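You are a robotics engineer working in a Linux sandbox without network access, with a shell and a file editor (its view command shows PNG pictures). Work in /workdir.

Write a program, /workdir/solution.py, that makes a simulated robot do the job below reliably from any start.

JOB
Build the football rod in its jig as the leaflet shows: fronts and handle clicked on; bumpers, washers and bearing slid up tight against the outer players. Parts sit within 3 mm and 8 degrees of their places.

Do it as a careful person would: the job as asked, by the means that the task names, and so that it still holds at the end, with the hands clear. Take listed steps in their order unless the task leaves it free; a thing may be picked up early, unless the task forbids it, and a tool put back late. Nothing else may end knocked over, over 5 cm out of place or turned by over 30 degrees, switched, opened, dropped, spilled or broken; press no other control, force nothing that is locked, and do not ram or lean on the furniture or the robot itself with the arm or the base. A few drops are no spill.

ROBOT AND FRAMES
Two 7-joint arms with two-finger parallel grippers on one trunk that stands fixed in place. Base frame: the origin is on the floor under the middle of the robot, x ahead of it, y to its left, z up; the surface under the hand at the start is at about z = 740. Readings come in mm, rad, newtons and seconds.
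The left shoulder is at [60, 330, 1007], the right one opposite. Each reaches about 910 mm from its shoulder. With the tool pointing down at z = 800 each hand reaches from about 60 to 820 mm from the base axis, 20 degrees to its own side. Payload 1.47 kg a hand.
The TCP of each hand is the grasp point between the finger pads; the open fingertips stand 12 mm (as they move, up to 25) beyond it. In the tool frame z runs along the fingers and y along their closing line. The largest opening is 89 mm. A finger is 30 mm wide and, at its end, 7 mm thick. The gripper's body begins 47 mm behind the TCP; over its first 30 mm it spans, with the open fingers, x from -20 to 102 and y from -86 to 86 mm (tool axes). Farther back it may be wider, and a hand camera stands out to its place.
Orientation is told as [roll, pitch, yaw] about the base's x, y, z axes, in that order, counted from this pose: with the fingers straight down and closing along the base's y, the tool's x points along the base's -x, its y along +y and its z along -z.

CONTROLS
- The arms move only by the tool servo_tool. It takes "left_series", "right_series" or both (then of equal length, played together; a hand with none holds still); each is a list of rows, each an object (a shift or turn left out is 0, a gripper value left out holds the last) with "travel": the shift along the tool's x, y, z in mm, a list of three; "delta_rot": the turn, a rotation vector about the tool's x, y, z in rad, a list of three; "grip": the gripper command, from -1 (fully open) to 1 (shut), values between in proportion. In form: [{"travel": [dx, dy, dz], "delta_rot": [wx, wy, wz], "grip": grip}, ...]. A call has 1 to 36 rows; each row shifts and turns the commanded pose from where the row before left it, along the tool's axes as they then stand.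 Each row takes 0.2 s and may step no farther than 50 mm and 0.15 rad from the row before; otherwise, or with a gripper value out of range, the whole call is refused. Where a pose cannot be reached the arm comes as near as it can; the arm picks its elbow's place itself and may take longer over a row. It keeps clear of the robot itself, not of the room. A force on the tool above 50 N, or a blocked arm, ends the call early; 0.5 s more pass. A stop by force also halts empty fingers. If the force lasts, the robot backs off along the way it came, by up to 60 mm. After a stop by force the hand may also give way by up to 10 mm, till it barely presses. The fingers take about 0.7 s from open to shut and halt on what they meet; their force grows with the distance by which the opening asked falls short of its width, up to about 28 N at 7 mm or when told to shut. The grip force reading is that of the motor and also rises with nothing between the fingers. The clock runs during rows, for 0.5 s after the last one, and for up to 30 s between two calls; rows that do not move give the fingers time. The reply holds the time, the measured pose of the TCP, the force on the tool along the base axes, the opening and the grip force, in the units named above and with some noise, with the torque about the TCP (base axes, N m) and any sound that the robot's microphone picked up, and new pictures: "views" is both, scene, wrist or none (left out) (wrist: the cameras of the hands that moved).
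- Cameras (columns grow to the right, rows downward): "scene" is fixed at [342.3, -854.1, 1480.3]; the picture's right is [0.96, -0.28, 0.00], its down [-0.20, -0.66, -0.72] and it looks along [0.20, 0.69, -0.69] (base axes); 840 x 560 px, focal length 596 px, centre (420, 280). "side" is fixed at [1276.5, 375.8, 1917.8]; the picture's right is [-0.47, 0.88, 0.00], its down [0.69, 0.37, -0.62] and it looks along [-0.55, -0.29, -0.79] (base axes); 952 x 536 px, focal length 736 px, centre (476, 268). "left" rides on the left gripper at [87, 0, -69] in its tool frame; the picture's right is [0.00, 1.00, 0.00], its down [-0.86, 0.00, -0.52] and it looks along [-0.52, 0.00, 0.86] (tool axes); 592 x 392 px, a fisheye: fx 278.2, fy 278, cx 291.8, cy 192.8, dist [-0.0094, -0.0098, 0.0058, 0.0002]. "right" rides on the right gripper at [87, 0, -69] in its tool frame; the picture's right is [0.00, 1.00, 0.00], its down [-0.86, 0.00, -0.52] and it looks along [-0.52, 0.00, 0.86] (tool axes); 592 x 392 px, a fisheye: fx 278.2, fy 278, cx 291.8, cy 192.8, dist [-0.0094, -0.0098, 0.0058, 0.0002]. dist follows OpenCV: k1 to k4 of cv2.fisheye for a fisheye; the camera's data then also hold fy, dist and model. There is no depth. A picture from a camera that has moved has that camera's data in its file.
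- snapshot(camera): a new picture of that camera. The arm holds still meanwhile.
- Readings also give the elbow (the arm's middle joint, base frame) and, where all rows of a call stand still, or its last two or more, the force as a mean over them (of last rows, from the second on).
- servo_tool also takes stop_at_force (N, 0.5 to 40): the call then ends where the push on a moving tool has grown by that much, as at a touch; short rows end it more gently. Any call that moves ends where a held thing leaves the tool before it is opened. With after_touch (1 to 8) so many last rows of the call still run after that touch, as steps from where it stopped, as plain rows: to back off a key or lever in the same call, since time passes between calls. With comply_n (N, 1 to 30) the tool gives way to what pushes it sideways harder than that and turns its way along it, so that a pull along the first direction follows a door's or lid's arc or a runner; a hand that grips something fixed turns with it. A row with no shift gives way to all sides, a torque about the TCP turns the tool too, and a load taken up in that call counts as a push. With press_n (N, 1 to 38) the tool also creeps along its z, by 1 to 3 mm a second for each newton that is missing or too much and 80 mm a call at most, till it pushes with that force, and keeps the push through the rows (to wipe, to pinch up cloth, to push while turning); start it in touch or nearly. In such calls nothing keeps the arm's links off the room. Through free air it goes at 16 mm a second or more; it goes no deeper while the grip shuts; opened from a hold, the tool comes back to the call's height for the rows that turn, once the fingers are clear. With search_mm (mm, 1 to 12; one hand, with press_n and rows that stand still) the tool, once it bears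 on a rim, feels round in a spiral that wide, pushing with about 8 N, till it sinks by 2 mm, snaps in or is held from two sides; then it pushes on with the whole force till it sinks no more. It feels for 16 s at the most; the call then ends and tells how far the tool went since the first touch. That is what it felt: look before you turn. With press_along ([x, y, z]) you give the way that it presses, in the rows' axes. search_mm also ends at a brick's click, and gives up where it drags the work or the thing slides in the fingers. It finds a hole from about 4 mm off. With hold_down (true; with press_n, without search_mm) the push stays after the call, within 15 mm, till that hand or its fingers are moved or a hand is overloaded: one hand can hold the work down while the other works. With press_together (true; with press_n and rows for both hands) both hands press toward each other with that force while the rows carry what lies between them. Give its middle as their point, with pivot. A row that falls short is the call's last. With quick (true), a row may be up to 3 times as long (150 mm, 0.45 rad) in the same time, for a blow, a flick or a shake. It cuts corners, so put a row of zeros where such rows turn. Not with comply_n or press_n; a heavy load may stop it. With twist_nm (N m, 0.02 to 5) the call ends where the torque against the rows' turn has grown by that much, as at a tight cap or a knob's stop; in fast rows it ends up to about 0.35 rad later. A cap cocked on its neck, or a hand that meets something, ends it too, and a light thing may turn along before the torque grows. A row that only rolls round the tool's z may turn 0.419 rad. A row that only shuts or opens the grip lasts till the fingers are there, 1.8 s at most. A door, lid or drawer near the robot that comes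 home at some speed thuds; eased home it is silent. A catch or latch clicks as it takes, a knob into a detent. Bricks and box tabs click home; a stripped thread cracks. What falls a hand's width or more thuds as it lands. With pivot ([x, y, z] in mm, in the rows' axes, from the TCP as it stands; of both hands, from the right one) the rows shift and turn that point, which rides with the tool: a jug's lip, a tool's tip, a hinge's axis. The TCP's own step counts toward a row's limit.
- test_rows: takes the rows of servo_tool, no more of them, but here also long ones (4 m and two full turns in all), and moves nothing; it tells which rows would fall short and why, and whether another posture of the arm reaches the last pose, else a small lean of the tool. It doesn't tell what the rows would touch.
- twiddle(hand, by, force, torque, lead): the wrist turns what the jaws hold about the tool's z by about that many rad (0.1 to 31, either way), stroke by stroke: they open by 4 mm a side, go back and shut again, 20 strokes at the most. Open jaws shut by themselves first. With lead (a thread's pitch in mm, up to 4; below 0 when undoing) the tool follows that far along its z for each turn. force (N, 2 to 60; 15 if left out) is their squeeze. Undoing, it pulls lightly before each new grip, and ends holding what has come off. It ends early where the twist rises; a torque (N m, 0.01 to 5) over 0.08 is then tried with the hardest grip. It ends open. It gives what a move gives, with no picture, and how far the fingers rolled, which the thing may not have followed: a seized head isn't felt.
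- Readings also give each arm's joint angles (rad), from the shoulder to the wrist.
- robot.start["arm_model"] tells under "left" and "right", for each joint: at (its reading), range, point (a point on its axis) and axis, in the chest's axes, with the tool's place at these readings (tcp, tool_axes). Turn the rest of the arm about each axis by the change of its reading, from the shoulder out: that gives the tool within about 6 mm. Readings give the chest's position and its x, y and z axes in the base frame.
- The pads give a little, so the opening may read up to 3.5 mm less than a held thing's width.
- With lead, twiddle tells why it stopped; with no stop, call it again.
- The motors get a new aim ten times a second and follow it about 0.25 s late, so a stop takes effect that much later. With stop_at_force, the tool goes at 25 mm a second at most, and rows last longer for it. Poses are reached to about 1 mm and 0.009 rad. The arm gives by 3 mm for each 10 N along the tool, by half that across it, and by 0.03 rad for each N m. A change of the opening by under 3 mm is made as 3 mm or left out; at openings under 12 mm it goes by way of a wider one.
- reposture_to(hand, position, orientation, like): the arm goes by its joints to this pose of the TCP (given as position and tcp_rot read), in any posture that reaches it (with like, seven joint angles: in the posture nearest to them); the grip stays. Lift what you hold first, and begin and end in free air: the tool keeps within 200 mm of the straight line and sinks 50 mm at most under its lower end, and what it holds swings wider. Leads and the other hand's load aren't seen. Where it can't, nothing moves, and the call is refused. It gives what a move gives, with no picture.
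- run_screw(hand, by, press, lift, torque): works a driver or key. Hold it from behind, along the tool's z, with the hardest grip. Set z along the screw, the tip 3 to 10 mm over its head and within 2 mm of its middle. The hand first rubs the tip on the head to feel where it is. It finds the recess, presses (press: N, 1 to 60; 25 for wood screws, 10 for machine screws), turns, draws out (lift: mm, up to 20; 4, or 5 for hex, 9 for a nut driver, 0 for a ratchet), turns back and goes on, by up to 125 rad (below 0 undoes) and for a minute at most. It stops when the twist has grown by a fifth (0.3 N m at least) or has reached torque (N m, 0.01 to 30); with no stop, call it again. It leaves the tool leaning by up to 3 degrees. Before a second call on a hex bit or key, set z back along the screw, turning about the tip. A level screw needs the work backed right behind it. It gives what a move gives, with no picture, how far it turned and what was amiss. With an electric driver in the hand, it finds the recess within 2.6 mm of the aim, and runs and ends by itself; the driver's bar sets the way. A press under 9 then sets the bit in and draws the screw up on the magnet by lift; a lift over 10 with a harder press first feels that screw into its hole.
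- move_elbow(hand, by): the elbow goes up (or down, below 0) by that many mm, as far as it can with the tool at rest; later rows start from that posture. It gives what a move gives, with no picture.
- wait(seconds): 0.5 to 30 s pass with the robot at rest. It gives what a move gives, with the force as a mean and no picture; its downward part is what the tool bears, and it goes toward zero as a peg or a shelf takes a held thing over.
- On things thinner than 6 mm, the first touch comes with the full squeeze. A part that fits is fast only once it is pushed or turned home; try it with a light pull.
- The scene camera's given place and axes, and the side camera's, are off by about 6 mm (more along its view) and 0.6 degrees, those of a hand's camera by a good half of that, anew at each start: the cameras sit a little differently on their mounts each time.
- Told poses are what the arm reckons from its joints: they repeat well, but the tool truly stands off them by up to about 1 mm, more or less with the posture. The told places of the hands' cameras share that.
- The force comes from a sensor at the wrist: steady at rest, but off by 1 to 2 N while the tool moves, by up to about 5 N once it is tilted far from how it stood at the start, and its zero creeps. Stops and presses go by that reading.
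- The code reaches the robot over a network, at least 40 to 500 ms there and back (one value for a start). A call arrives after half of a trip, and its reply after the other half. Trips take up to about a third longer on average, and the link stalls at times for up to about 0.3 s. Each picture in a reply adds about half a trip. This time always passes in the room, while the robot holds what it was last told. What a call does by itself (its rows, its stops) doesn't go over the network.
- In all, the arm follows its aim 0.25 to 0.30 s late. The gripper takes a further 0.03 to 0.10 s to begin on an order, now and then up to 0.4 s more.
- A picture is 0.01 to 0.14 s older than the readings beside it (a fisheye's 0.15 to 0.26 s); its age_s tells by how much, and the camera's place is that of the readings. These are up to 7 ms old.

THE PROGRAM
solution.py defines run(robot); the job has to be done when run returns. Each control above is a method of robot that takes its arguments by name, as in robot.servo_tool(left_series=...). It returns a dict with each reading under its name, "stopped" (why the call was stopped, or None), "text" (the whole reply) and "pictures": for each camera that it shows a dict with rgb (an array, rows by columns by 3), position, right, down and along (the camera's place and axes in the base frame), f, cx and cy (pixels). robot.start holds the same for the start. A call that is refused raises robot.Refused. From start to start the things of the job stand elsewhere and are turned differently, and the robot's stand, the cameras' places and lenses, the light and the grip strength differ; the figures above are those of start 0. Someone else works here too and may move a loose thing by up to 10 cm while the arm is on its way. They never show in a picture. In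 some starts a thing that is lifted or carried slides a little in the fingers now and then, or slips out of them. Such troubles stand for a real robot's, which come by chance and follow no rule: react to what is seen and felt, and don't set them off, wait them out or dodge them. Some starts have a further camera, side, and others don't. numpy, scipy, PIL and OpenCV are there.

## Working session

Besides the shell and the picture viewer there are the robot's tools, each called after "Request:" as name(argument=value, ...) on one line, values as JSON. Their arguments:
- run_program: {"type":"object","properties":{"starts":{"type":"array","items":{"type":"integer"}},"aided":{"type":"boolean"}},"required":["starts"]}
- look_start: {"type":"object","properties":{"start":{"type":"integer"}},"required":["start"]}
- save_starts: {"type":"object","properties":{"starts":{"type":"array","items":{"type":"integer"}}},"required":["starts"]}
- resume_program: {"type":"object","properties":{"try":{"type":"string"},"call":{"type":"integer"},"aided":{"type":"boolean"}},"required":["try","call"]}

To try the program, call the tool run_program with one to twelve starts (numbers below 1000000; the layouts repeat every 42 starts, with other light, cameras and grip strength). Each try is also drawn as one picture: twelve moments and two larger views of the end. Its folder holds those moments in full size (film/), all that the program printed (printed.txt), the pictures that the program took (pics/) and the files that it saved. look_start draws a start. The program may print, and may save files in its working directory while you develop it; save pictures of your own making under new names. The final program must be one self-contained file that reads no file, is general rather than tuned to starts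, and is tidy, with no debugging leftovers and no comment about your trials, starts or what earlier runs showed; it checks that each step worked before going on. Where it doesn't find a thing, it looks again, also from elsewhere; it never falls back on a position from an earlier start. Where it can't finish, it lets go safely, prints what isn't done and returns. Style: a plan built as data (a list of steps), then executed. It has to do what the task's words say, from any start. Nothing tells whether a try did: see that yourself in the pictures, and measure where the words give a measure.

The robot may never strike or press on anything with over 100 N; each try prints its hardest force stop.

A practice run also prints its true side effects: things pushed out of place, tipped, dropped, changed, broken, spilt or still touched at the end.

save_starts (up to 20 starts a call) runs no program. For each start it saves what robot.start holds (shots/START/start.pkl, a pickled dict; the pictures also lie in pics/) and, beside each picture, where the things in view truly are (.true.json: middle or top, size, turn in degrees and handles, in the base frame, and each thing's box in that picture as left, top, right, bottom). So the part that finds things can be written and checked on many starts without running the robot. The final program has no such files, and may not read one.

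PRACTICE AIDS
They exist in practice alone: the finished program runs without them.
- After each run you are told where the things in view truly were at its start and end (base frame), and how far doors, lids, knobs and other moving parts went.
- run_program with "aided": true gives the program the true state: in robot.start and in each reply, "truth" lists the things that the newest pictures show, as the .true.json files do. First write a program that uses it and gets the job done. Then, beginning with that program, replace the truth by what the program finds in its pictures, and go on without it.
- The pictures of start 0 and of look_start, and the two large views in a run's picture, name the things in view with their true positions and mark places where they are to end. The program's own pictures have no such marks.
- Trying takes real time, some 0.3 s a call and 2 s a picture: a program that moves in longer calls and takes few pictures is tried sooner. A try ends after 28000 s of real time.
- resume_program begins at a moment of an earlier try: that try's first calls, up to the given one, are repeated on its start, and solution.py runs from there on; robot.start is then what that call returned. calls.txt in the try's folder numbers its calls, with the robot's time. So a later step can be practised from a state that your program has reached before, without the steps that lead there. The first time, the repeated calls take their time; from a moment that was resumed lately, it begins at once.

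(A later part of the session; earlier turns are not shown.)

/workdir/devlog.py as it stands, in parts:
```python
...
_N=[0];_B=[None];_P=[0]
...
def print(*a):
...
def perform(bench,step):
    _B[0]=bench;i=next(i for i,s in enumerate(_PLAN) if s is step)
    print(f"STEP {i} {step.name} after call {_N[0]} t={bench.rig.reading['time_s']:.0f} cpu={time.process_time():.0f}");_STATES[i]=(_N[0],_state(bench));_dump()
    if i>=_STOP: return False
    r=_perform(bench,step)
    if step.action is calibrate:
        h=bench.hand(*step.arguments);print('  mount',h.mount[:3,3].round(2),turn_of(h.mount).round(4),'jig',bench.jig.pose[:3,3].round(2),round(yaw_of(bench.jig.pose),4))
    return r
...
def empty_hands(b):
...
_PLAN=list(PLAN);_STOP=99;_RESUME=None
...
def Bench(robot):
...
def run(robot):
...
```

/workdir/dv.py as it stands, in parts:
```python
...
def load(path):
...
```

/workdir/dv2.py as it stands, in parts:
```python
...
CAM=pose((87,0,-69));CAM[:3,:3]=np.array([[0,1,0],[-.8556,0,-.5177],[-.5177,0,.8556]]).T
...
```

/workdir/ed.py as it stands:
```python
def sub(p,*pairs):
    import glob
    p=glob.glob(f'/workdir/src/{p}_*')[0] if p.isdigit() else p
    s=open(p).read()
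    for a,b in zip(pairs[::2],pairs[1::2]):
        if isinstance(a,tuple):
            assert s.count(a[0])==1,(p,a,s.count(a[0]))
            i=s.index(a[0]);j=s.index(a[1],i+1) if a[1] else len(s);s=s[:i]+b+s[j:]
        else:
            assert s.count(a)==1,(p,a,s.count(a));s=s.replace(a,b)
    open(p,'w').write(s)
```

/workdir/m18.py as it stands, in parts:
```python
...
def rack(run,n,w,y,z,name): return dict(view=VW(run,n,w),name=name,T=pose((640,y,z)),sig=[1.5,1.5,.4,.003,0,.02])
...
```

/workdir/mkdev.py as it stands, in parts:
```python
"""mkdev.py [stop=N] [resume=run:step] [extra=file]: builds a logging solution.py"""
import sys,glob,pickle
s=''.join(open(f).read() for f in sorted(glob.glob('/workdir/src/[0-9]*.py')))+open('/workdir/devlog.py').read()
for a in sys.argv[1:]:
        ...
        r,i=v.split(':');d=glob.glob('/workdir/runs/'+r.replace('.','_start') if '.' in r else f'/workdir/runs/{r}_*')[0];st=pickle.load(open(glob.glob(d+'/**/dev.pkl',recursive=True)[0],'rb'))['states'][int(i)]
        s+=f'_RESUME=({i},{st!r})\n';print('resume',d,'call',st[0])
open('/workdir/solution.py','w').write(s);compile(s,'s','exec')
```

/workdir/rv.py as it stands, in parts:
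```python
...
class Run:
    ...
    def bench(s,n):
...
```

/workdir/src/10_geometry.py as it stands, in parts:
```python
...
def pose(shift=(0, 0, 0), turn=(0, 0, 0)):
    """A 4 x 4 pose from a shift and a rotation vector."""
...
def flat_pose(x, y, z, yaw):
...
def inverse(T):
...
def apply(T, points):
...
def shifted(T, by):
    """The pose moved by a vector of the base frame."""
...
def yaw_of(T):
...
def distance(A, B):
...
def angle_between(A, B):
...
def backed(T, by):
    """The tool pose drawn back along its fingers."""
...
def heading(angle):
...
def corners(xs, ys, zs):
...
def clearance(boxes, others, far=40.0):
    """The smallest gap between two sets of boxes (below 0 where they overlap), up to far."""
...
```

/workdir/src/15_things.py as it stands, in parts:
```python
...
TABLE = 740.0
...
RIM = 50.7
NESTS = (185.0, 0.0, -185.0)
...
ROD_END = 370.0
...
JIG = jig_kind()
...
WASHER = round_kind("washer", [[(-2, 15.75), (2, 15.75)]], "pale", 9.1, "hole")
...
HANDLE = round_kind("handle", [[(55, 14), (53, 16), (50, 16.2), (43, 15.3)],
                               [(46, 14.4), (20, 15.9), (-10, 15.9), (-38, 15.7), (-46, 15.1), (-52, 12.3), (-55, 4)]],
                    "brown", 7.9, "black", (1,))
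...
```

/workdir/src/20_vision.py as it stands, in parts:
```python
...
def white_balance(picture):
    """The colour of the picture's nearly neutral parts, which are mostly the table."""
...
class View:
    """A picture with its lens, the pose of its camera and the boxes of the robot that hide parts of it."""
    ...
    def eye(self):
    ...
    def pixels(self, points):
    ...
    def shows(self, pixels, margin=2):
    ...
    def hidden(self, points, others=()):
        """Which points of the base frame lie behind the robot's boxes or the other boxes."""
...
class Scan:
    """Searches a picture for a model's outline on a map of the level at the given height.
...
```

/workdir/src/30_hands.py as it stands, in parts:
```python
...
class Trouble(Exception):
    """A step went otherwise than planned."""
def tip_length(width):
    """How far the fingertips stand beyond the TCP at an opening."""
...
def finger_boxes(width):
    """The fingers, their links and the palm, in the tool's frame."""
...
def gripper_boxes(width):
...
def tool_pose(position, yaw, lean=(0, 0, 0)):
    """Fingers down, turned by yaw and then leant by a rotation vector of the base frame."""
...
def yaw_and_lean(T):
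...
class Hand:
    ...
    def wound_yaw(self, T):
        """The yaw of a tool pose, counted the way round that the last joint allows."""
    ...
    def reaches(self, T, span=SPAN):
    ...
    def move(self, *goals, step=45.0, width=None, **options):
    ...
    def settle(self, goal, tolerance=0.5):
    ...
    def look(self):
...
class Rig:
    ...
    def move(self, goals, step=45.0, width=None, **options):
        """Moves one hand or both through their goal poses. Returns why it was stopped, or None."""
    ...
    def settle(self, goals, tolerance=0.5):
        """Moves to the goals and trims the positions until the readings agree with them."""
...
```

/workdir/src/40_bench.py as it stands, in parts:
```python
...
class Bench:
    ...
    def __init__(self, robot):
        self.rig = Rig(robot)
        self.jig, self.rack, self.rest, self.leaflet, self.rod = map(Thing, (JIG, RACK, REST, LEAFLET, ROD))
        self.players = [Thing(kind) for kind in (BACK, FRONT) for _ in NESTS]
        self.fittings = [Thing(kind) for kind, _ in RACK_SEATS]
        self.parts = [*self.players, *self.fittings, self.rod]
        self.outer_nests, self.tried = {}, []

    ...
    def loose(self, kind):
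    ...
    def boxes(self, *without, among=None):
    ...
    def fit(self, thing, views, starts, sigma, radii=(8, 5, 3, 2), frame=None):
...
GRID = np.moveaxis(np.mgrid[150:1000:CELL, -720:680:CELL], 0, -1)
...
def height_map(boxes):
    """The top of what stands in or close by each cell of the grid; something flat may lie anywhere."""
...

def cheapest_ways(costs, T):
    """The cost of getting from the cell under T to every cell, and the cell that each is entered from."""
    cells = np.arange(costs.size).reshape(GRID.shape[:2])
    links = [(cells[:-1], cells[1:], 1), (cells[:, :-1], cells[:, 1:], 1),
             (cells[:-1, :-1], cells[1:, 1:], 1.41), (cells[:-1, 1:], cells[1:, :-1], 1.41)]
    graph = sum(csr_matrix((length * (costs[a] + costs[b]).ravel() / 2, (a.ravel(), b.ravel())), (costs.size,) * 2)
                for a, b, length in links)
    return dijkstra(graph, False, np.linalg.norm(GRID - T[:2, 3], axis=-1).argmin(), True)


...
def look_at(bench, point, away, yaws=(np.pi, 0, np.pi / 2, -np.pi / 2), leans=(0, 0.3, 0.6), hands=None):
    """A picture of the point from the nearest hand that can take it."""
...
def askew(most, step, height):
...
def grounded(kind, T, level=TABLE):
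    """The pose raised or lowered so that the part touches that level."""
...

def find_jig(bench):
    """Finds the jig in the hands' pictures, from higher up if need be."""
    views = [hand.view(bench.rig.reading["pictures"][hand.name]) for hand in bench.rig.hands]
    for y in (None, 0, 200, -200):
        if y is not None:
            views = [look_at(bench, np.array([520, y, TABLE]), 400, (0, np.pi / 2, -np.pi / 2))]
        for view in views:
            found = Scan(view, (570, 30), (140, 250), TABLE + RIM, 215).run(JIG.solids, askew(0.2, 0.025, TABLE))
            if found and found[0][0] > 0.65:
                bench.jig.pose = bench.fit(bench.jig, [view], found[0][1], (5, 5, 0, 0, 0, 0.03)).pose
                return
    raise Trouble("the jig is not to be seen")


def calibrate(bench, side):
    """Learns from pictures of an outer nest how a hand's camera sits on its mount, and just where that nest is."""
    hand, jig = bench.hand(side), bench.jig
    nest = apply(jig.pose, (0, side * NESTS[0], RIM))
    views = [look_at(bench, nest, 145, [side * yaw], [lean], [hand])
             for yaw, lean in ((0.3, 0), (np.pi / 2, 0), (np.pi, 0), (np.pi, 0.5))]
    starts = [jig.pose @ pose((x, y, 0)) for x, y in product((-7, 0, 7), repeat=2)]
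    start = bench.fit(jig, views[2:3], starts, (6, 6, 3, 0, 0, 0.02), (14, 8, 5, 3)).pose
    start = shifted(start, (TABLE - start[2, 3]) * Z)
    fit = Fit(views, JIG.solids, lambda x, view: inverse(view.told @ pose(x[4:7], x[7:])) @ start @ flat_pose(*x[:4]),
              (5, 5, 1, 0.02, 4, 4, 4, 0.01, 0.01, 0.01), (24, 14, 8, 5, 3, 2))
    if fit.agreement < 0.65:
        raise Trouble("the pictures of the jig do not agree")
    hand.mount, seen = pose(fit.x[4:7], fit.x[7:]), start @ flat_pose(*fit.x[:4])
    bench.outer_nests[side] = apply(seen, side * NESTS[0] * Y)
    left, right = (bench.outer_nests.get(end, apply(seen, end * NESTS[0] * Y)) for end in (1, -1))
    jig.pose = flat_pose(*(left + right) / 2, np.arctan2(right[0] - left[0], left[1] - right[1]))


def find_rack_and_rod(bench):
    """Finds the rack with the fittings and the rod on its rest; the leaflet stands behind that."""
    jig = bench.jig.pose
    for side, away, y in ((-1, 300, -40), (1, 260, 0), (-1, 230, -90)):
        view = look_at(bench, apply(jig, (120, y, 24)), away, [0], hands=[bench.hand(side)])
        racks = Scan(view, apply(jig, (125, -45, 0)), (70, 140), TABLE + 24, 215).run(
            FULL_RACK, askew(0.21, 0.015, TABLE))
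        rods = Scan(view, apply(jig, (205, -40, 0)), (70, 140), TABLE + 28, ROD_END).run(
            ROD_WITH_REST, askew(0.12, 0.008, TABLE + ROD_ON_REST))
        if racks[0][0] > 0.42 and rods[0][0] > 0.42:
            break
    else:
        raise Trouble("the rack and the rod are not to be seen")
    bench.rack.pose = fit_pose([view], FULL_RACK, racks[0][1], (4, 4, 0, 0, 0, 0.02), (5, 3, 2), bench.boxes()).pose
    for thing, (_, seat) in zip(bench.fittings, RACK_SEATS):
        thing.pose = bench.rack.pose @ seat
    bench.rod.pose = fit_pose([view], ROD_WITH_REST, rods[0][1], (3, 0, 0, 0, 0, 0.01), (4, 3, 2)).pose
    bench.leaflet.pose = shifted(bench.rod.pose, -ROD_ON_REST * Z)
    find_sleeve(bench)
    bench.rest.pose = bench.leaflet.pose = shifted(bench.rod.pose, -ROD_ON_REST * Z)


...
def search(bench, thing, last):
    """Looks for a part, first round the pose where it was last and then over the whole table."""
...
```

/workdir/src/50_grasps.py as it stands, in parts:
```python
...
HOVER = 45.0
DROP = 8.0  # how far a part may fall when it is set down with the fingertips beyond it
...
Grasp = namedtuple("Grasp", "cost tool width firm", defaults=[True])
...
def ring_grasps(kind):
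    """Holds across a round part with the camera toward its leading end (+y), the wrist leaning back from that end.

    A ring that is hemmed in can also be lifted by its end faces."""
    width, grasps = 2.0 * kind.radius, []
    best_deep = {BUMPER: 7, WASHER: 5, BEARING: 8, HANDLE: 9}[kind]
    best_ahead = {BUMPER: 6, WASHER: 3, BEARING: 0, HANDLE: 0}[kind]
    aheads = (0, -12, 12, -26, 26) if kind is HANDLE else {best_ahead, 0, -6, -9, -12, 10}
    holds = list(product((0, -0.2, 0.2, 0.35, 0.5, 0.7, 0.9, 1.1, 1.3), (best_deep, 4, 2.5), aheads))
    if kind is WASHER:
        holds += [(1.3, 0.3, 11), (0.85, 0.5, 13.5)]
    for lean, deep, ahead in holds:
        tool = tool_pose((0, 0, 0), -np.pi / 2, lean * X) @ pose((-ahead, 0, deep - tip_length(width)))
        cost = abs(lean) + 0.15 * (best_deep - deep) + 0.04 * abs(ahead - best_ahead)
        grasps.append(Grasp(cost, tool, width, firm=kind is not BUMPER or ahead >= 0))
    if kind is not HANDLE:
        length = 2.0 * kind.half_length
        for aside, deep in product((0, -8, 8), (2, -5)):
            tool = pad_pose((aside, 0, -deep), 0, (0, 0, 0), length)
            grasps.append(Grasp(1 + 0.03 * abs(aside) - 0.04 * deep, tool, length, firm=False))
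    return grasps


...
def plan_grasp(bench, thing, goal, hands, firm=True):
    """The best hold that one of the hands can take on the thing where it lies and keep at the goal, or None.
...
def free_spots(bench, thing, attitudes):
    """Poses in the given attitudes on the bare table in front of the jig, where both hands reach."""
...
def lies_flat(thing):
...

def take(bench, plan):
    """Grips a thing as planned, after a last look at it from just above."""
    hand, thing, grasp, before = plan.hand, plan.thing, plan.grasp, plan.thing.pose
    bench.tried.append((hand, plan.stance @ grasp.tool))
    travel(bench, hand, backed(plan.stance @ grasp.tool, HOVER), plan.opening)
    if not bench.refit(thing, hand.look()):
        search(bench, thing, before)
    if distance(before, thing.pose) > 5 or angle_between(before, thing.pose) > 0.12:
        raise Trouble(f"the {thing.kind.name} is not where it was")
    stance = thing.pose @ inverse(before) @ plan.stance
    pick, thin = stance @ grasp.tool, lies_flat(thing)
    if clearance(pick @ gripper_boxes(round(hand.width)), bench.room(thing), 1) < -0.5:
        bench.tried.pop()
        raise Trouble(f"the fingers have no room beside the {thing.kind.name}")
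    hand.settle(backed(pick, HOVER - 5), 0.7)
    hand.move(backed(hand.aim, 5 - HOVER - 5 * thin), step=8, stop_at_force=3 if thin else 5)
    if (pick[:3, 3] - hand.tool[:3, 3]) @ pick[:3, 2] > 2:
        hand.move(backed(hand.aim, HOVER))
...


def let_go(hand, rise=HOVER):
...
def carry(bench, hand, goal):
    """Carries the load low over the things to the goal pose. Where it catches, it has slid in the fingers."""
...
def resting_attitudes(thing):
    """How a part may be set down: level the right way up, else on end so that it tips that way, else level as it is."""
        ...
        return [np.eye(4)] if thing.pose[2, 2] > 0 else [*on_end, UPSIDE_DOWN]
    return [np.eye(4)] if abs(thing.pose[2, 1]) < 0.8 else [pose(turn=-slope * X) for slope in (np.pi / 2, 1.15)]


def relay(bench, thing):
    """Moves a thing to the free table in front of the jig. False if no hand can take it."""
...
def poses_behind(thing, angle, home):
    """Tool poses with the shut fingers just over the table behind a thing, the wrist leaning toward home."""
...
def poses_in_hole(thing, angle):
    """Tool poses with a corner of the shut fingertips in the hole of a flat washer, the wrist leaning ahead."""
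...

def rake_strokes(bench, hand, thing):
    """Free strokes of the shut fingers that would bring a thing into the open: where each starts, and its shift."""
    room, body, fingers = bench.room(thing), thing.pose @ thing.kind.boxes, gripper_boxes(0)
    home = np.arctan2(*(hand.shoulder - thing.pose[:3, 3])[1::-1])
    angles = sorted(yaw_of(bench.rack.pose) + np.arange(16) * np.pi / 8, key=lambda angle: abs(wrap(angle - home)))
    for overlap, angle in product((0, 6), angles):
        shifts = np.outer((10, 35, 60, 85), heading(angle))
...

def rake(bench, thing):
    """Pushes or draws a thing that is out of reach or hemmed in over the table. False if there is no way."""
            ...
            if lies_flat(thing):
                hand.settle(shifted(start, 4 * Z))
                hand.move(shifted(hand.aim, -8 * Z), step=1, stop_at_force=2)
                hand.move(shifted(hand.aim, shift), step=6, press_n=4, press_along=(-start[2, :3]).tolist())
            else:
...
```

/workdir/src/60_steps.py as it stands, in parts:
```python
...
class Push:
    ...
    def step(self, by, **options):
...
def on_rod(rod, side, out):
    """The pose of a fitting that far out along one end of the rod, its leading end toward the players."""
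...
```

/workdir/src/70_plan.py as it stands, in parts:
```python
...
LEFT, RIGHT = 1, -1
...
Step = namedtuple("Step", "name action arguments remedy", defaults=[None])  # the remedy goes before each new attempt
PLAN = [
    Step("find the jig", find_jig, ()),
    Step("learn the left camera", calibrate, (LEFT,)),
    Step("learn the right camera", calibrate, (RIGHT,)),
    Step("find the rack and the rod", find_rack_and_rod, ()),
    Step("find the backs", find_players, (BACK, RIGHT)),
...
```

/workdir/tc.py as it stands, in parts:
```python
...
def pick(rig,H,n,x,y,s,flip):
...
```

View /workdir/tmp/a.png

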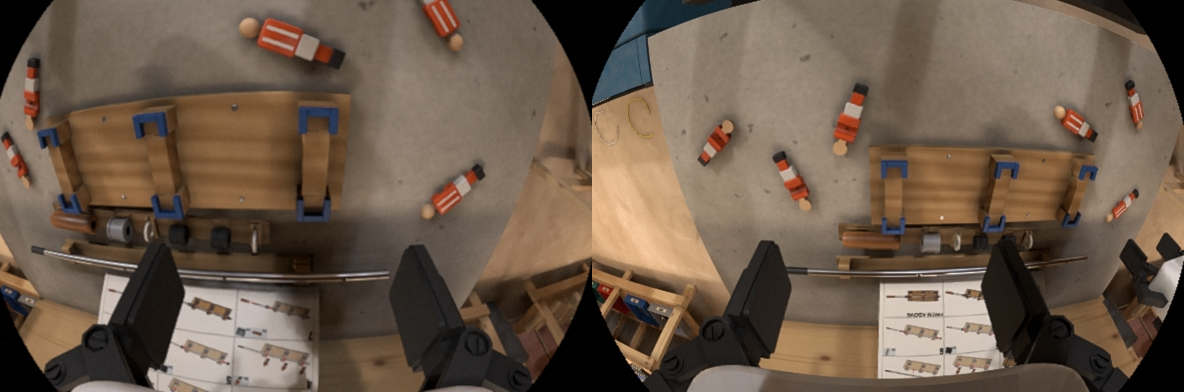

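```bash
cd /workdir && W=175 ./lg.sh 037.169 "STEP 16" "STEP 17" q | grep -v -e "fit rack" -e "fit rest" -e "candidates" -e "fit washer in refit" -e "fit rod" -e "relay: F" -e "lower: " | head -40; cat m75.py
```

```text
STEP 16 slide the right washer on after call 325 t=602 cpu=67
  plan_grasp: right washer [648. -17.] cost 0.44 tool [ 0. -3. 21.] [ 0. -0.  0.] yaw -1.6 open 46.0
    #335 620s r n=36  p=[705.5 -30.4 825.1] yaw=-1.54 lean=[-0.   -0.01] w=0.0 g=22.2 F=[-1.1 -0.9 0.1] ['stopped in row 10 (right hand): the held thing left the tool']
  examine: washer at [696.  -38.7 742.2] x[1. 0. 0.] y[ 0.  0. -1.]  (5s)
slide the right washer on: the washer slipped out of the fingers
  examine: washer at [ 698.4 -120.7  742.1] x[1.   0.01 0.  ] y[ 0. -0. -1.]  (3s)
  rake: True (4s)
  examine: washer at [ 702.2 -203.3  742.1] x[ 1.   -0.02  0.  ] y[ 0.  0. -1.]  (3s)
  rake: True (4s)
  examine: washer at [ 700.3 -121.7  742. ] x[ 1. -0.  0.] y[ 0. -0. -1.]  (3s)
  rake: True (5s)
  examine: washer at [ 703.2 -204.   742. ] x[ 1.   -0.02  0.  ] y[ 0. -0. -1.]  (3s)
  rake: True (4s)
  examine: washer at [ 703.2 -203.9  742. ] x[1.   0.06 0.  ] y[ 0. -0. -1.]  (3s)
slide the right washer on: no washer can be taken hold of
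  examine: washer at [ 702.6 -122.1  742. ] x[1.   0.04 0.  ] y[ 0. -0. -1.]  (3s)
  rake: True (4s)
  examine: washer at [701.6 -39.8 742.1] x[0.85 0.52 0.  ] y[ 0.  0. -1.]  (3s)
  rake: True (4s)
  examine: washer at [ 704.2 -121.9  742. ] x[ 1.   -0.01  0.  ] y[ 0. -0. -1.]  (3s)
  rake: True (5s)
  examine: washer at [703.  -40.3 742.1] x[ 1.   -0.03  0.  ] y[ 0.  0. -1.]  (3s)
  rake: True (4s)
  examine: washer at [703.2 -39.9 742.1] x[1.   0.01 0.  ] y[ 0.  0. -1.]  (3s)
slide the right washer on: no washer can be taken hold of
  examine: washer at [ 705.5 -121.5  742. ] x[ 1. -0.  0.] y[ 0. -0. -1.]  (3s)
  rake: True (4s)
  examine: washer at [ 707.7 -205.3  743. ] x[1.   0.04 0.05] y[ 0.05 -0.04 -1.  ]  (3s)
  rake: True (4s)
  examine: washer at [ 706.8 -140.   742.7] x[ 1.    0.06 -0.02] y[-0.02 -0.04 -1.  ]  (3s)
  rake: True (4s)
  examine: washer at [ 709.5 -222.8  743.2] x[1.   0.02 0.07] y[ 0.07 -0.04 -1.  ]  (3s)
  rake: True (4s)
  examine: washer at [ 709.7 -222.6  742.8] x[1.   0.05 0.04] y[ 0.04 -0.03 -1.  ]  (3s)
slide the right washer on: no washer can be taken hold of
  examine: False (3s)
  examine: False (3s)
  examine: washer at [ 652.4 -282.9  742. ] x[ 1.    0.02 -0.  ] y[-0. -0. -1.]  (4s)
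  rake: True (11s)
  plan_grasp: right washer [ 652. -283.] cost 3.25 tool [  0. -26.  -4.] [ 1.3 -0.   0. ] yaw -1.6 open 46.0
"""can a ring that fell near the rod's ends be got at?"""
from rv import *
import dv2,time,sys,multiprocessing as mp
def job(a):
    run,n,kind,att,side,dx,out=a
    R=Run(run);b=R.bench(n);t=next(t for t in b.fittings if t.kind.name==kind and (t.pose is None or t.pose[2,3]<790 or kind=='bumper'));k=t.kind
    p=apply(b.rod.pose,(dx,side*out,0));t.pose=grounded(k,flat_pose(p[0],p[1],TABLE,att[1])@pose(turn=att[0]*X));hand=b.hand(side)
    if clearance(t.pose@k.boxes,b.boxes(t),1)<0: return 'x'
    goal=on_rod(b.rod.pose,side,ROD_END+k.half_length+22);s=''
    for i in range(4):
        if plan_grasp(b,t,goal,[hand]): return s+'g'
        if any(plan_grasp(b,t,shifted(sp,DROP*Z),b.rig.hands,firm=False) for sp in free_spots(b,t,resting_attitudes(t))[:4]): return s+'r'
        h=min(b.rig.hands,key=lambda h:np.linalg.norm(t.pose[:3,3]-h.shoulder));st=next(rake_strokes(b,h,t),None)
        if st is None: return s+'!'
        s+='k';t.pose=shifted(t.pose,st[1]*(1 if lies_flat(t) else .88))
    return s+'?'
if __name__=='__main__':
  cv2.setNumThreads(1);DX=(-36,-24,-12,0,12,24,36)
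  with mp.Pool(2) as p:
    for kind,att in eval(sys.argv[1]):
      for side,outs in ((-1,(140,170,250,348,380)),(1,(355,380))):
        for out in outs: print(kind,np.round(att,1),side,out,*p.map(job,[('035.141',411,kind,att,side,dx,out) for dx in DX]),flush=True)
```

```bash
cd /workdir && python - <<'EOF'
from ed import sub
sub('40',
('def find_jig(bench):','def calibrate(bench, side):'),
'''def overviews(bench):
    """Pictures of the table: first from where the hands are, then from high over several places."""
    for hand in bench.rig.hands:
        yield hand.look()
    for y in (0, 200, -200):
        yield look_at(bench, np.array([520, y, TABLE]), 400, (0, np.pi / 2, -np.pi / 2))


def find_jig(bench):
    """Finds the jig in a picture that shows all of it, since one nest looks like the next."""
    for view in overviews(bench):
        scan = Scan(view, (570, 30), (140, 250), TABLE + RIM, 215)
        for score, T in scan.run(JIG.solids, askew(0.2, 0.025, TABLE))[:1]:
            nests = apply(T, corners((-60, 60), NESTS, [RIM]))
            if score > 0.65 and np.all(view.shows(view.pixels(nests), 6) & ~view.hidden(nests)):
                bench.jig.pose = bench.fit(bench.jig, [view], T, (5, 5, 0, 0, 0, 0.03)).pose
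                return
    raise Trouble("the jig is not to be seen")


''',
'''    """Learns from pictures of an outer nest how a hand's camera sits on its mount, and just where that nest is."""''',
'''    """Learns from pictures of an outer nest how a hand's camera sits on its mount. Returns just where that nest is."""''',
('''    hand.mount, seen = pose(fit.x[4:7], fit.x[7:]), start''','def find_rack_and_rod(bench):'),
'''    hand.mount, jig.pose = pose(fit.x[4:7], fit.x[7:]), start @ flat_pose(*fit.x[:4])
    return apply(jig.pose, side * NESTS[0] * Y)


def measure_jig(bench):
    """Fixes the jig's pose by its outer nests, each seen by the hand on its side."""
    left, right = calibrate(bench, 1), calibrate(bench, -1)
    bench.jig.pose = flat_pose(*(left + right) / 2, np.arctan2(right[0] - left[0], left[1] - right[1]))


''',
'''        self.outer_nests, self.tried = {}, []''','''        self.tried = []''')
sub('70','''    Step("learn the left camera", calibrate, (LEFT,)),
    Step("learn the right camera", calibrate, (RIGHT,)),
''','''    Step("measure the jig and learn the cameras", measure_jig, (), find_jig),
''')
sub('50',
'''    A ring that is hemmed in can also be lifted by its end faces."""''',
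'''    A ring that is hemmed in can also be lifted by its end faces, and a flat washer be stood up by a corner of the pads
    with the camera trailing."""''',
'''    if kind is not HANDLE:
        length = 2.0 * kind.half_length
''','''    if kind is WASHER:
        tool = tool_pose((0, 0, 0), np.pi / 2, 0.5 * X) @ pose((14.1, 0, 1.6 - tip_length(width)))
        grasps.append(Grasp(2.5, tool, width, firm=False))
    if kind is not HANDLE:
        length = 2.0 * kind.half_length
''',
'''    hand.settle(backed(pick, HOVER - 5), 0.7)
    hand.move(backed(hand.aim, 5 - HOVER - 5 * thin), step=8, stop_at_force=3 if thin else 5)
''','''    if thin:
        hand.move(shifted(pick, 8 * Z), step=8, stop_at_force=5)
        touch_down(hand, pick)
    else:
        hand.settle(backed(pick, HOVER - 5), 0.7)
        hand.move(backed(hand.aim, 5 - HOVER), step=8, stop_at_force=5)
''',
'''    if (pick[:3, 3] - hand.tool[:3, 3]) @ pick[:3, 2] > 2:''',
'''    if (pick[:3, 3] - hand.tool[:3, 3]) @ (-Z if thin else pick[:3, 2]) > 2:''',
'''def take(bench, plan):''','''def touch_down(hand, goal):
    """Feels straight down for the table, which the fingertips are to touch at the goal."""
    hand.settle(shifted(goal, 4 * Z))
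    hand.move(shifted(hand.aim, -8 * Z), step=1, stop_at_force=2)


def take(bench, plan):''',
'''    return [np.eye(4)] if abs(thing.pose[2, 1]) < 0.8 else [pose(turn=-slope * X) for slope in (np.pi / 2, 1.15)]''',
'''    return [pose(turn=-slope * X) for slope in ((0,) if abs(thing.pose[2, 1]) < 0.8 else (0, np.pi / 2, 1.15))]''',
('def rake_strokes(bench, hand, thing):','def rake(bench, thing):'),
'''def remoteness(bench, hand, thing):
    """For each cell, how far a thing has to go from there, round the others, to lie in front of the hand's shoulder."""
    in_the_way = height_map(bench.boxes(thing)) > TABLE + 5
    return cheapest_ways(1 + 10.0 * in_the_way.ravel(), pose(hand.shoulder + 300 * X))[0]


def rake_strokes(bench, hand, thing):
    """Strokes of the shut fingers that bring a thing toward the open, the best first: its start and its shift."""
    room, body, fingers = bench.room(thing), thing.pose @ thing.kind.boxes, gripper_boxes(0)
    home, way_left, options = np.arctan2(*(hand.shoulder - thing.pose[:3, 3])[1::-1]), remoteness(bench, hand, thing), []
    for angle, tweak in product(yaw_of(bench.rack.pose) + np.arange(16) * np.pi / 8, (0, -0.07, 0.07)):
        shifts = np.outer((10, 35, 60, 85), heading(angle + tweak))
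        overlap = -min(clearance(pose(shift + Z) @ body, room, 0) for shift in shifts)
        if overlap <= 6:
            options.append((way_left[cell_under(shifted(thing.pose, shifts[-1]))] + 2 * overlap, angle + tweak, shifts))
    for _, angle, shifts in sorted(options, key=lambda option: option[0]):
        for start in poses_in_hole(thing, angle) if lies_flat(thing) else poses_behind(thing, angle, home):
            way = [backed(shifted(start, 4 * Z), HOVER), start, *(shifted(start, shift) for shift in shifts)]
            if all(hand.reaches(T) and clearance(T @ fingers, room, 3) > 1 for T in way):
                yield start, shifts[-1]


''',
'''                hand.settle(shifted(start, 4 * Z))
                hand.move(shifted(hand.aim, -8 * Z), step=1, stop_at_force=2)
''','''                touch_down(hand, start)
''')
sub('40','''def cheapest_ways(costs, T):''','''def cell_under(T):
    return np.linalg.norm(GRID - T[:2, 3], axis=-1).argmin()


def cheapest_ways(costs, T):''','''np.linalg.norm(GRID - T[:2, 3], axis=-1).argmin(), True)''','''cell_under(T), True)''')
EOF
awk 'length>120{print FILENAME": "$0}' src/*.py; grep -n -A22 "^def clearance" src/10_geometry.py; grep -n -A4 "^def corners" src/10_geometry.py; cat dv.py | head -20
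```

```text
src/50_grasps.py:     home, way_left, options = np.arctan2(*(hand.shoulder - thing.pose[:3, 3])[1::-1]), remoteness(bench, hand, thing), []
162:def clearance(boxes, others, far=40.0):
163-    """The smallest gap between two sets of boxes (below 0 where they overlap), up to far."""
164-    apart = boxes[:, None, :3, 3] - others[None, :, :3, 3]
165-    spans = np.abs(boxes[:, None, :3, :3]).sum(-1) + np.abs(others[None, :, :3, :3]).sum(-1)
166-    i, j = np.nonzero(np.all(np.abs(apart) < spans + far, axis=-1))
167-    if not len(i):
168-        return far
169-    a, b = boxes[i, :3, :3].swapaxes(1, 2), others[j, :3, :3].swapaxes(1, 2)
170-    axes = unit(np.concatenate([a, b, np.cross(a[:, :, None], b[:, None]).reshape(-1, 9, 3)], axis=1))
171-    gaps = np.abs(axes @ apart[i, j, :, None])[..., 0] - np.abs(axes @ np.concatenate([a, b], 1).swapaxes(1, 2)).sum(-1)
172-    return min(far, np.where(np.abs(axes).sum(-1) > 0.5, gaps, -np.inf).max(1).min())
127:def corners(xs, ys, zs):
128-    return np.array([(x, y, z) for x in xs for y in ys for z in zs], float)
129-
130-
131-def block(xs, ys, zs, colour=None):
import numpy as np, cv2, json, glob, pickle
def load(path):
    d=json.load(open(path[:-4]+'.json'))
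    for k in ('position','right','down','along','dist'):
        if k in d: d[k]=np.array(d[k],float)
    d['rgb']=cv2.imread(path)[:,:,::-1].copy(); return d
def axes(p): return np.array([p['right'],p['down'],p['along']]).T
def proj(p,P):
    Q=(np.asarray(P,float)-p['position'])@axes(p)
    if p.get('model')=='fisheye':
        r=np.hypot(Q[...,0],Q[...,1]);t=np.arctan2(r,Q[...,2]);k=p['dist']
        td=t*(1+k[0]*t**2+k[1]*t**4+k[2]*t**6+k[3]*t**8);s=td/np.maximum(r,1e-9)
        return np.stack([p['cx']+p['f']*Q[...,0]*s,p['cy']+p['fy']*Q[...,1]*s],-1)
    return np.stack([p['cx']+p['f']*Q[...,0]/Q[...,2],p['cy']+p['f']*Q[...,1]/Q[...,2]],-1)
def ray(p,uv):
    uv=np.asarray(uv,float);x=(uv[...,0]-p['cx'])/p['f'];y=(uv[...,1]-p['cy'])/p.get('fy',p['f'])
    if p.get('model')=='fisheye':
        td=np.hypot(x,y);t=td.copy();k=p['dist']
        for _ in range(8): t=td/(1+k[0]*t**2+k[1]*t**4+k[2]*t**6+k[3]*t**8)
        s=np.sin(t)/np.maximum(td,1e-9);d=np.stack([x*s,y*s,np.cos(t)],-1)
```

```bash
cd /workdir && python - <<'EOF'
from ed import sub
sub('50','''    home, way_left, options = np.arctan2(*(hand.shoulder - thing.pose[:3, 3])[1::-1]), remoteness(bench, hand, thing), []
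''','''    home = np.arctan2(*(hand.shoulder - thing.pose[:3, 3])[1::-1])
    way_left, options = remoteness(bench, hand, thing), []
''')
s=open('devlog.py').read()
s=s.replace('''    if step.action is calibrate:
        h=bench.hand(*step.arguments);print(''','''    if step.action is measure_jig:
      for h in bench.rig.hands: print(''')
open('devlog.py','w').write(s)
s=open('mkdev.py').read()
s=s.replace("s+=f'_RESUME=({i},{st!r})\\n'","s+=f'_RESUME=({int(i)-(int(r[:3])<=37)},{st!r})\\n'")
open('mkdev.py','w').write(s)
EOF
cat > m78.py <<'EOF'
"""find_jig on all start pictures"""
from rv import *
import multiprocessing as mp,re
class R: pass
def job(d):
    try: pics={k:load(f'{d}/pics/000_{k}.png') for k in('left','right')}
    except Exception as e: return d,None
    r=R();r.start=pickle.load(open('/workdir/shots/0/start.pkl','rb'));b=Bench(r);out=[]
    for h in b.rig.hands:
        p=pics[h.name];v=View(p,white_balance(p));v.blockers=list(v.told@inverse(CAM)@finger_boxes(88.8))
        globals()['overviews']=lambda b:[v]
        import dv2;dv2.overviews=lambda b:[v]
        try: find_jig(b);out.append(b.jig.pose[:2,3].round().tolist())
        except Trouble: out.append(None)
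    return d.split('/')[-1],out
if __name__=='__main__':
    cv2.setNumThreads(1)
    with mp.Pool(2) as p:
        for d,o in p.imap(job,sorted(glob.glob('/workdir/runs/03[257]_start*'))):
            bad=o is None or None in o or abs(o[0][1]-o[1][1])>20
            print(d,o) if bad else print('.',end='',flush=True)
EOF
time python m78.py
```

```text
.032_start102 [[576.0, 87.0], None]
......032_start93 [[579.0, 86.0], None]
.......035_start132 [[579.0, 37.0], None]
.035_start135 [None, [578.0, 85.0]]
....035_start142 [None, [581.0, 35.0]]
....037_start175 [[582.0, -16.0], None]
..037_start181 [None, None]
037_start182 [None, [531.0, 87.0]]
037_start184 [[585.0, 33.0], None]
.037_start187 [[587.0, -19.0], None]
real	2m14.523s
user	4m22.385s
sys	0m2.201s
```

```bash
cd /workdir && cat > m79.py <<'EOF'
"""offline: what fetch would do with a fallen ring"""
from rv import *
import time,sys,multiprocessing as mp
def job(a):
    run,n,kind,att,x,y=a
    R=Run(run);n=max(k for k in R.v if k<=n);b=R.bench(n);t=next(t for t in b.fittings if t.kind.name==kind and (t.pose is None or t.pose[2,3]<790 or kind=='bumper'));k=t.kind
    t.pose=grounded(k,flat_pose(x,y,TABLE,att[1])@pose(turn=att[0]*X));hand=b.hand(-1);t0=time.time()
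    if clearance(t.pose@k.boxes,b.boxes(t),1)<0: return f'{a} x'
    goal=on_rod(b.rod.pose,-1,ROD_END+k.half_length+22);s=''
    for i in range(9):
        p=plan_grasp(b,t,goal,[hand])
        if p: s+=f' grasp {yaw_and_lean(p.grasp.tool)[1][0]:.1f}';break
        for sp in free_spots(b,t,resting_attitudes(t)):
            p=plan_grasp(b,t,shifted(sp,DROP*Z),b.rig.hands,firm=False)
            if p and (distance(sp,t.pose)>20 or angle_between(sp,t.pose)>.3): break
            p=None
        if p: s+=f' relay({p.hand.name[0]} {yaw_and_lean(p.grasp.tool)[1][0]:.1f} axis z {sp[2,1]:.1f})';t.pose=sp;continue
        h=min(b.rig.hands,key=lambda h:np.linalg.norm(t.pose[:3,3]-h.shoulder));st=next(rake_strokes(b,h,t),None)
        if st is None: s+=' STUCK';break
        t.pose=shifted(t.pose,st[1]*(.97 if lies_flat(t) else .88));s+=f' rake{t.pose[:2,3].round().astype(int).tolist()}'
    return f'{a[0]} {a[2]} {np.round(att,1)} {x},{y}:{s} ({time.time()-t0:.0f}s)'
if __name__=='__main__':
  cv2.setNumThreads(1);F=(-np.pi/2,0)
  with mp.Pool(2) as p:
    for r in p.imap(job,eval(sys.argv[1])): print(r,flush=True)
EOF
python m79.py "[('037.172',450,'washer',F,402,-33),('037.172',450,'washer',F,601,246),('037.169',345,'washer',F,696,-39),('037.169',345,'washer',F,702,-203),('037.172',450,'bumper',F,402,-33),('037.172',450,'bearing',F,402,-33),('037.172',450,'washer',F,600,-540),('035.141',411,'washer',F,597,-373)]"
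```

```text
037.172 washer [-1.6  0. ] 402,-33: relay(r 0.5 axis z 0.0) grasp 0.0 (3s)
037.172 washer [-1.6  0. ] 601,246: relay(l 0.5 axis z 0.0) grasp 0.0 (2s)
037.169 washer [-1.6  0. ] 696,-39: rake[693, -121] grasp 1.3 (23s)
037.169 washer [-1.6  0. ] 702,-203: rake[699, -285] rake[664, -360] grasp 1.3 (38s)
('037.172', 450, 'bumper', (-1.5707963267948966, 0), 402, -33) x
('037.172', 450, 'bearing', (-1.5707963267948966, 0), 402, -33) x
037.172 washer [-1.6  0. ] 600,-540: relay(r 0.5 axis z 0.0) grasp 0.0 (2s)
035.141 washer [-1.6  0. ] 597,-373: relay(r 0.5 axis z 0.0) grasp 0.0 (2s)
```

```bash
cd /workdir && python m79.py "[('037.172',450,'bumper',F,420,-150),('037.172',450,'bearing',F,420,-150),('037.172',450,'bearing',F,600,-560),('037.172',450,'bearing',F,420,250)]"; W=150 ./lg.sh 037.172 "STEP 16" "no washer" | grep -B3 -m1 "examine: washer"; grep -B8 -m1 "examine: washer at \[402.  -32.7" runs/037_start172/dev.log | grep look
cat > x_172.py <<'EOF'

_Bench3=Bench
def Bench(robot):
    b=_Bench3(robot);_N[0]=CALL
    w=b.loose(WASHER)[0]
    w.pose=grounded(WASHER,pose((402,-32.7,742),-np.pi/2*X))
    for h in b.rig.hands: h.aim=h.tool;h.yaw=h.wound_yaw(h.aim)
    return b
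def practise(bench):
    w=bench.loose(WASHER)[0]
    for i in range(12):
        try:
            if w.pose is None: search(bench,w,pose((400,-30,742)))
            if lies_flat(w):
                relay(bench,w);print('RESULT '+('flat' if lies_flat(w) else 'upright'))
            else:
                spot=flat_pose(420+25*(i%3),-140+30*i,TABLE+26,i)@pose(turn=-0.7*X)
                p=plan_grasp(bench,w,spot,bench.rig.hands,firm=False);take(bench,p);carry(bench,p.hand,shifted(spot,10*Z));let_go(p.hand);search(bench,w,spot)
        except Trouble as t:
            print(f'practise: {t}');empty_hands(bench)
_s=Step('practise',practise,());_i=15;PLAN.insert(_i,_s);_PLAN.insert(_i,_s)
EOF
```

```text
037.172 bumper [-1.6  0. ] 420,-150: relay(r 0.9 axis z 0.0) grasp 0.0 (2s)
037.172 bearing [-1.6  0. ] 420,-150: relay(l 0.9 axis z 0.0) grasp 0.0 (2s)
037.172 bearing [-1.6  0. ] 600,-560: relay(r 1.1 axis z 0.0) grasp 0.0 (1s)
037.172 bearing [-1.6  0. ] 420,250: relay(l 0.9 axis z 0.0) grasp 0.0 (1s)
  look #423 left by look_at/examine w=59.6
  fit rack in examine a=0.44/11 d=[-3.9 -0.  -0. ] [-0.   0.   0.6] at [ 716.8 -116.8  740. ] 
  fit rest in examine a=0.63/27 d=[ 2.9 -0.   0. ] [ 0.   0.  -0.6] at [ 778.8 -100.2  740. ] 
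  examine: washer at [402.  -32.7 742.1] x[ 1.   -0.05  0.  ] y[ 0. -0. -1.]  (2s)
  look #419 left by look_at/search w=59.6
  look #421 left by look_at/examine w=59.6
  look #423 left by look_at/examine w=59.6
```

```bash
cd /workdir && sed -i 's/=CALL/=423/' x_172.py && python mkdev.py resume=037.172:16 extra=x_172.py stop=17
```

```text
resume /workdir/runs/037_start172 call 402
```

Request:
resume_program(try="037_start172", call=423)

```text
start 172: the program ran to its end; ended at 1286 s after 193 calls; force stops 0; side effects: none; picture: runs/038_start172/film.png
truly, at the start (base frame, mm): player back middle [380.0, -258.0, 747.0], turned -99.0 degrees; player back middle [367.0, -478.0, 747.0], turned 101.0 degrees; player back middle [576.0, -336.0, 747.0], turned 75.0 degrees; football rod middle [788.0, -100.0, 772.0], turned 178.0 degrees; rod washer middle [693.0, 73.0, 764.0], turned -175.0 degrees; rod bumper middle [697.0, 23.0, 763.0], turned -175.0 degrees; rod bumper middle [703.0, -41.0, 763.0], turned -175.0 degrees; rod washer middle [707.0, -91.0, 764.0], turned -175.0 degrees; rod bearing middle [712.0, -146.0, 767.0], turned -175.0 degrees; player front middle [509.0, 195.0, 747.0], turned -64.0 degrees; player front middle [697.0, 215.0, 747.0], turned 152.0 degrees; player front middle [633.0, 340.0, 747.0], turned -108.0 degrees; rod handle middle [721.0, -261.0, 764.0], turned -175.0 degrees; fittings rack middle [708.0, -116.0, 749.0], turned -85.0 degrees
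truly, at the end (base frame, mm): player back middle [582.0, 120.0, 789.0], turned -90.0 degrees; player back middle [582.0, -249.0, 789.0], turned -90.0 degrees; player back middle [582.0, -65.0, 789.0], turned -90.0 degrees; football rod middle [596.0, -174.0, 796.0], turned 180.0 degrees; rod washer middle [596.0, -294.0, 795.0], turned 0.0 degrees; rod bumper middle [596.0, 150.0, 795.0], turned 180.0 degrees; rod bumper middle [596.0, -279.0, 795.0], turned 180.0 degrees; rod washer middle [596.0, 165.0, 795.0], turned 180.0 degrees; rod bearing middle [713.0, -146.0, 767.0], turned -176.0 degrees; player front middle [582.0, -249.0, 803.0], turned -90.0 degrees; player front middle [582.0, 120.0, 803.0], turned -90.0 degrees; player front middle [582.0, -65.0, 803.0], turned -90.0 degrees; rod handle middle [721.0, -261.0, 764.0], turned -176.0 degrees
truly, parts that move: air scrubber filter door turns from 0 (shut) to 110 (open) degrees: 0 at the start, 0 to 0 on the way, 0 at the end
#441 the washer could not be carried on (out of reach)
#462 the washer is not where it was
#480 RESULT flat
#500 RESULT flat
#523 RESULT upright
#538 RESULT flat
#538 RESULT flat
#538 RESULT flat
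#538 RESULT flat
#538 RESULT flat
#538 RESULT flat
#616 slide the bearing on; click the handle on; see that the right side is
```

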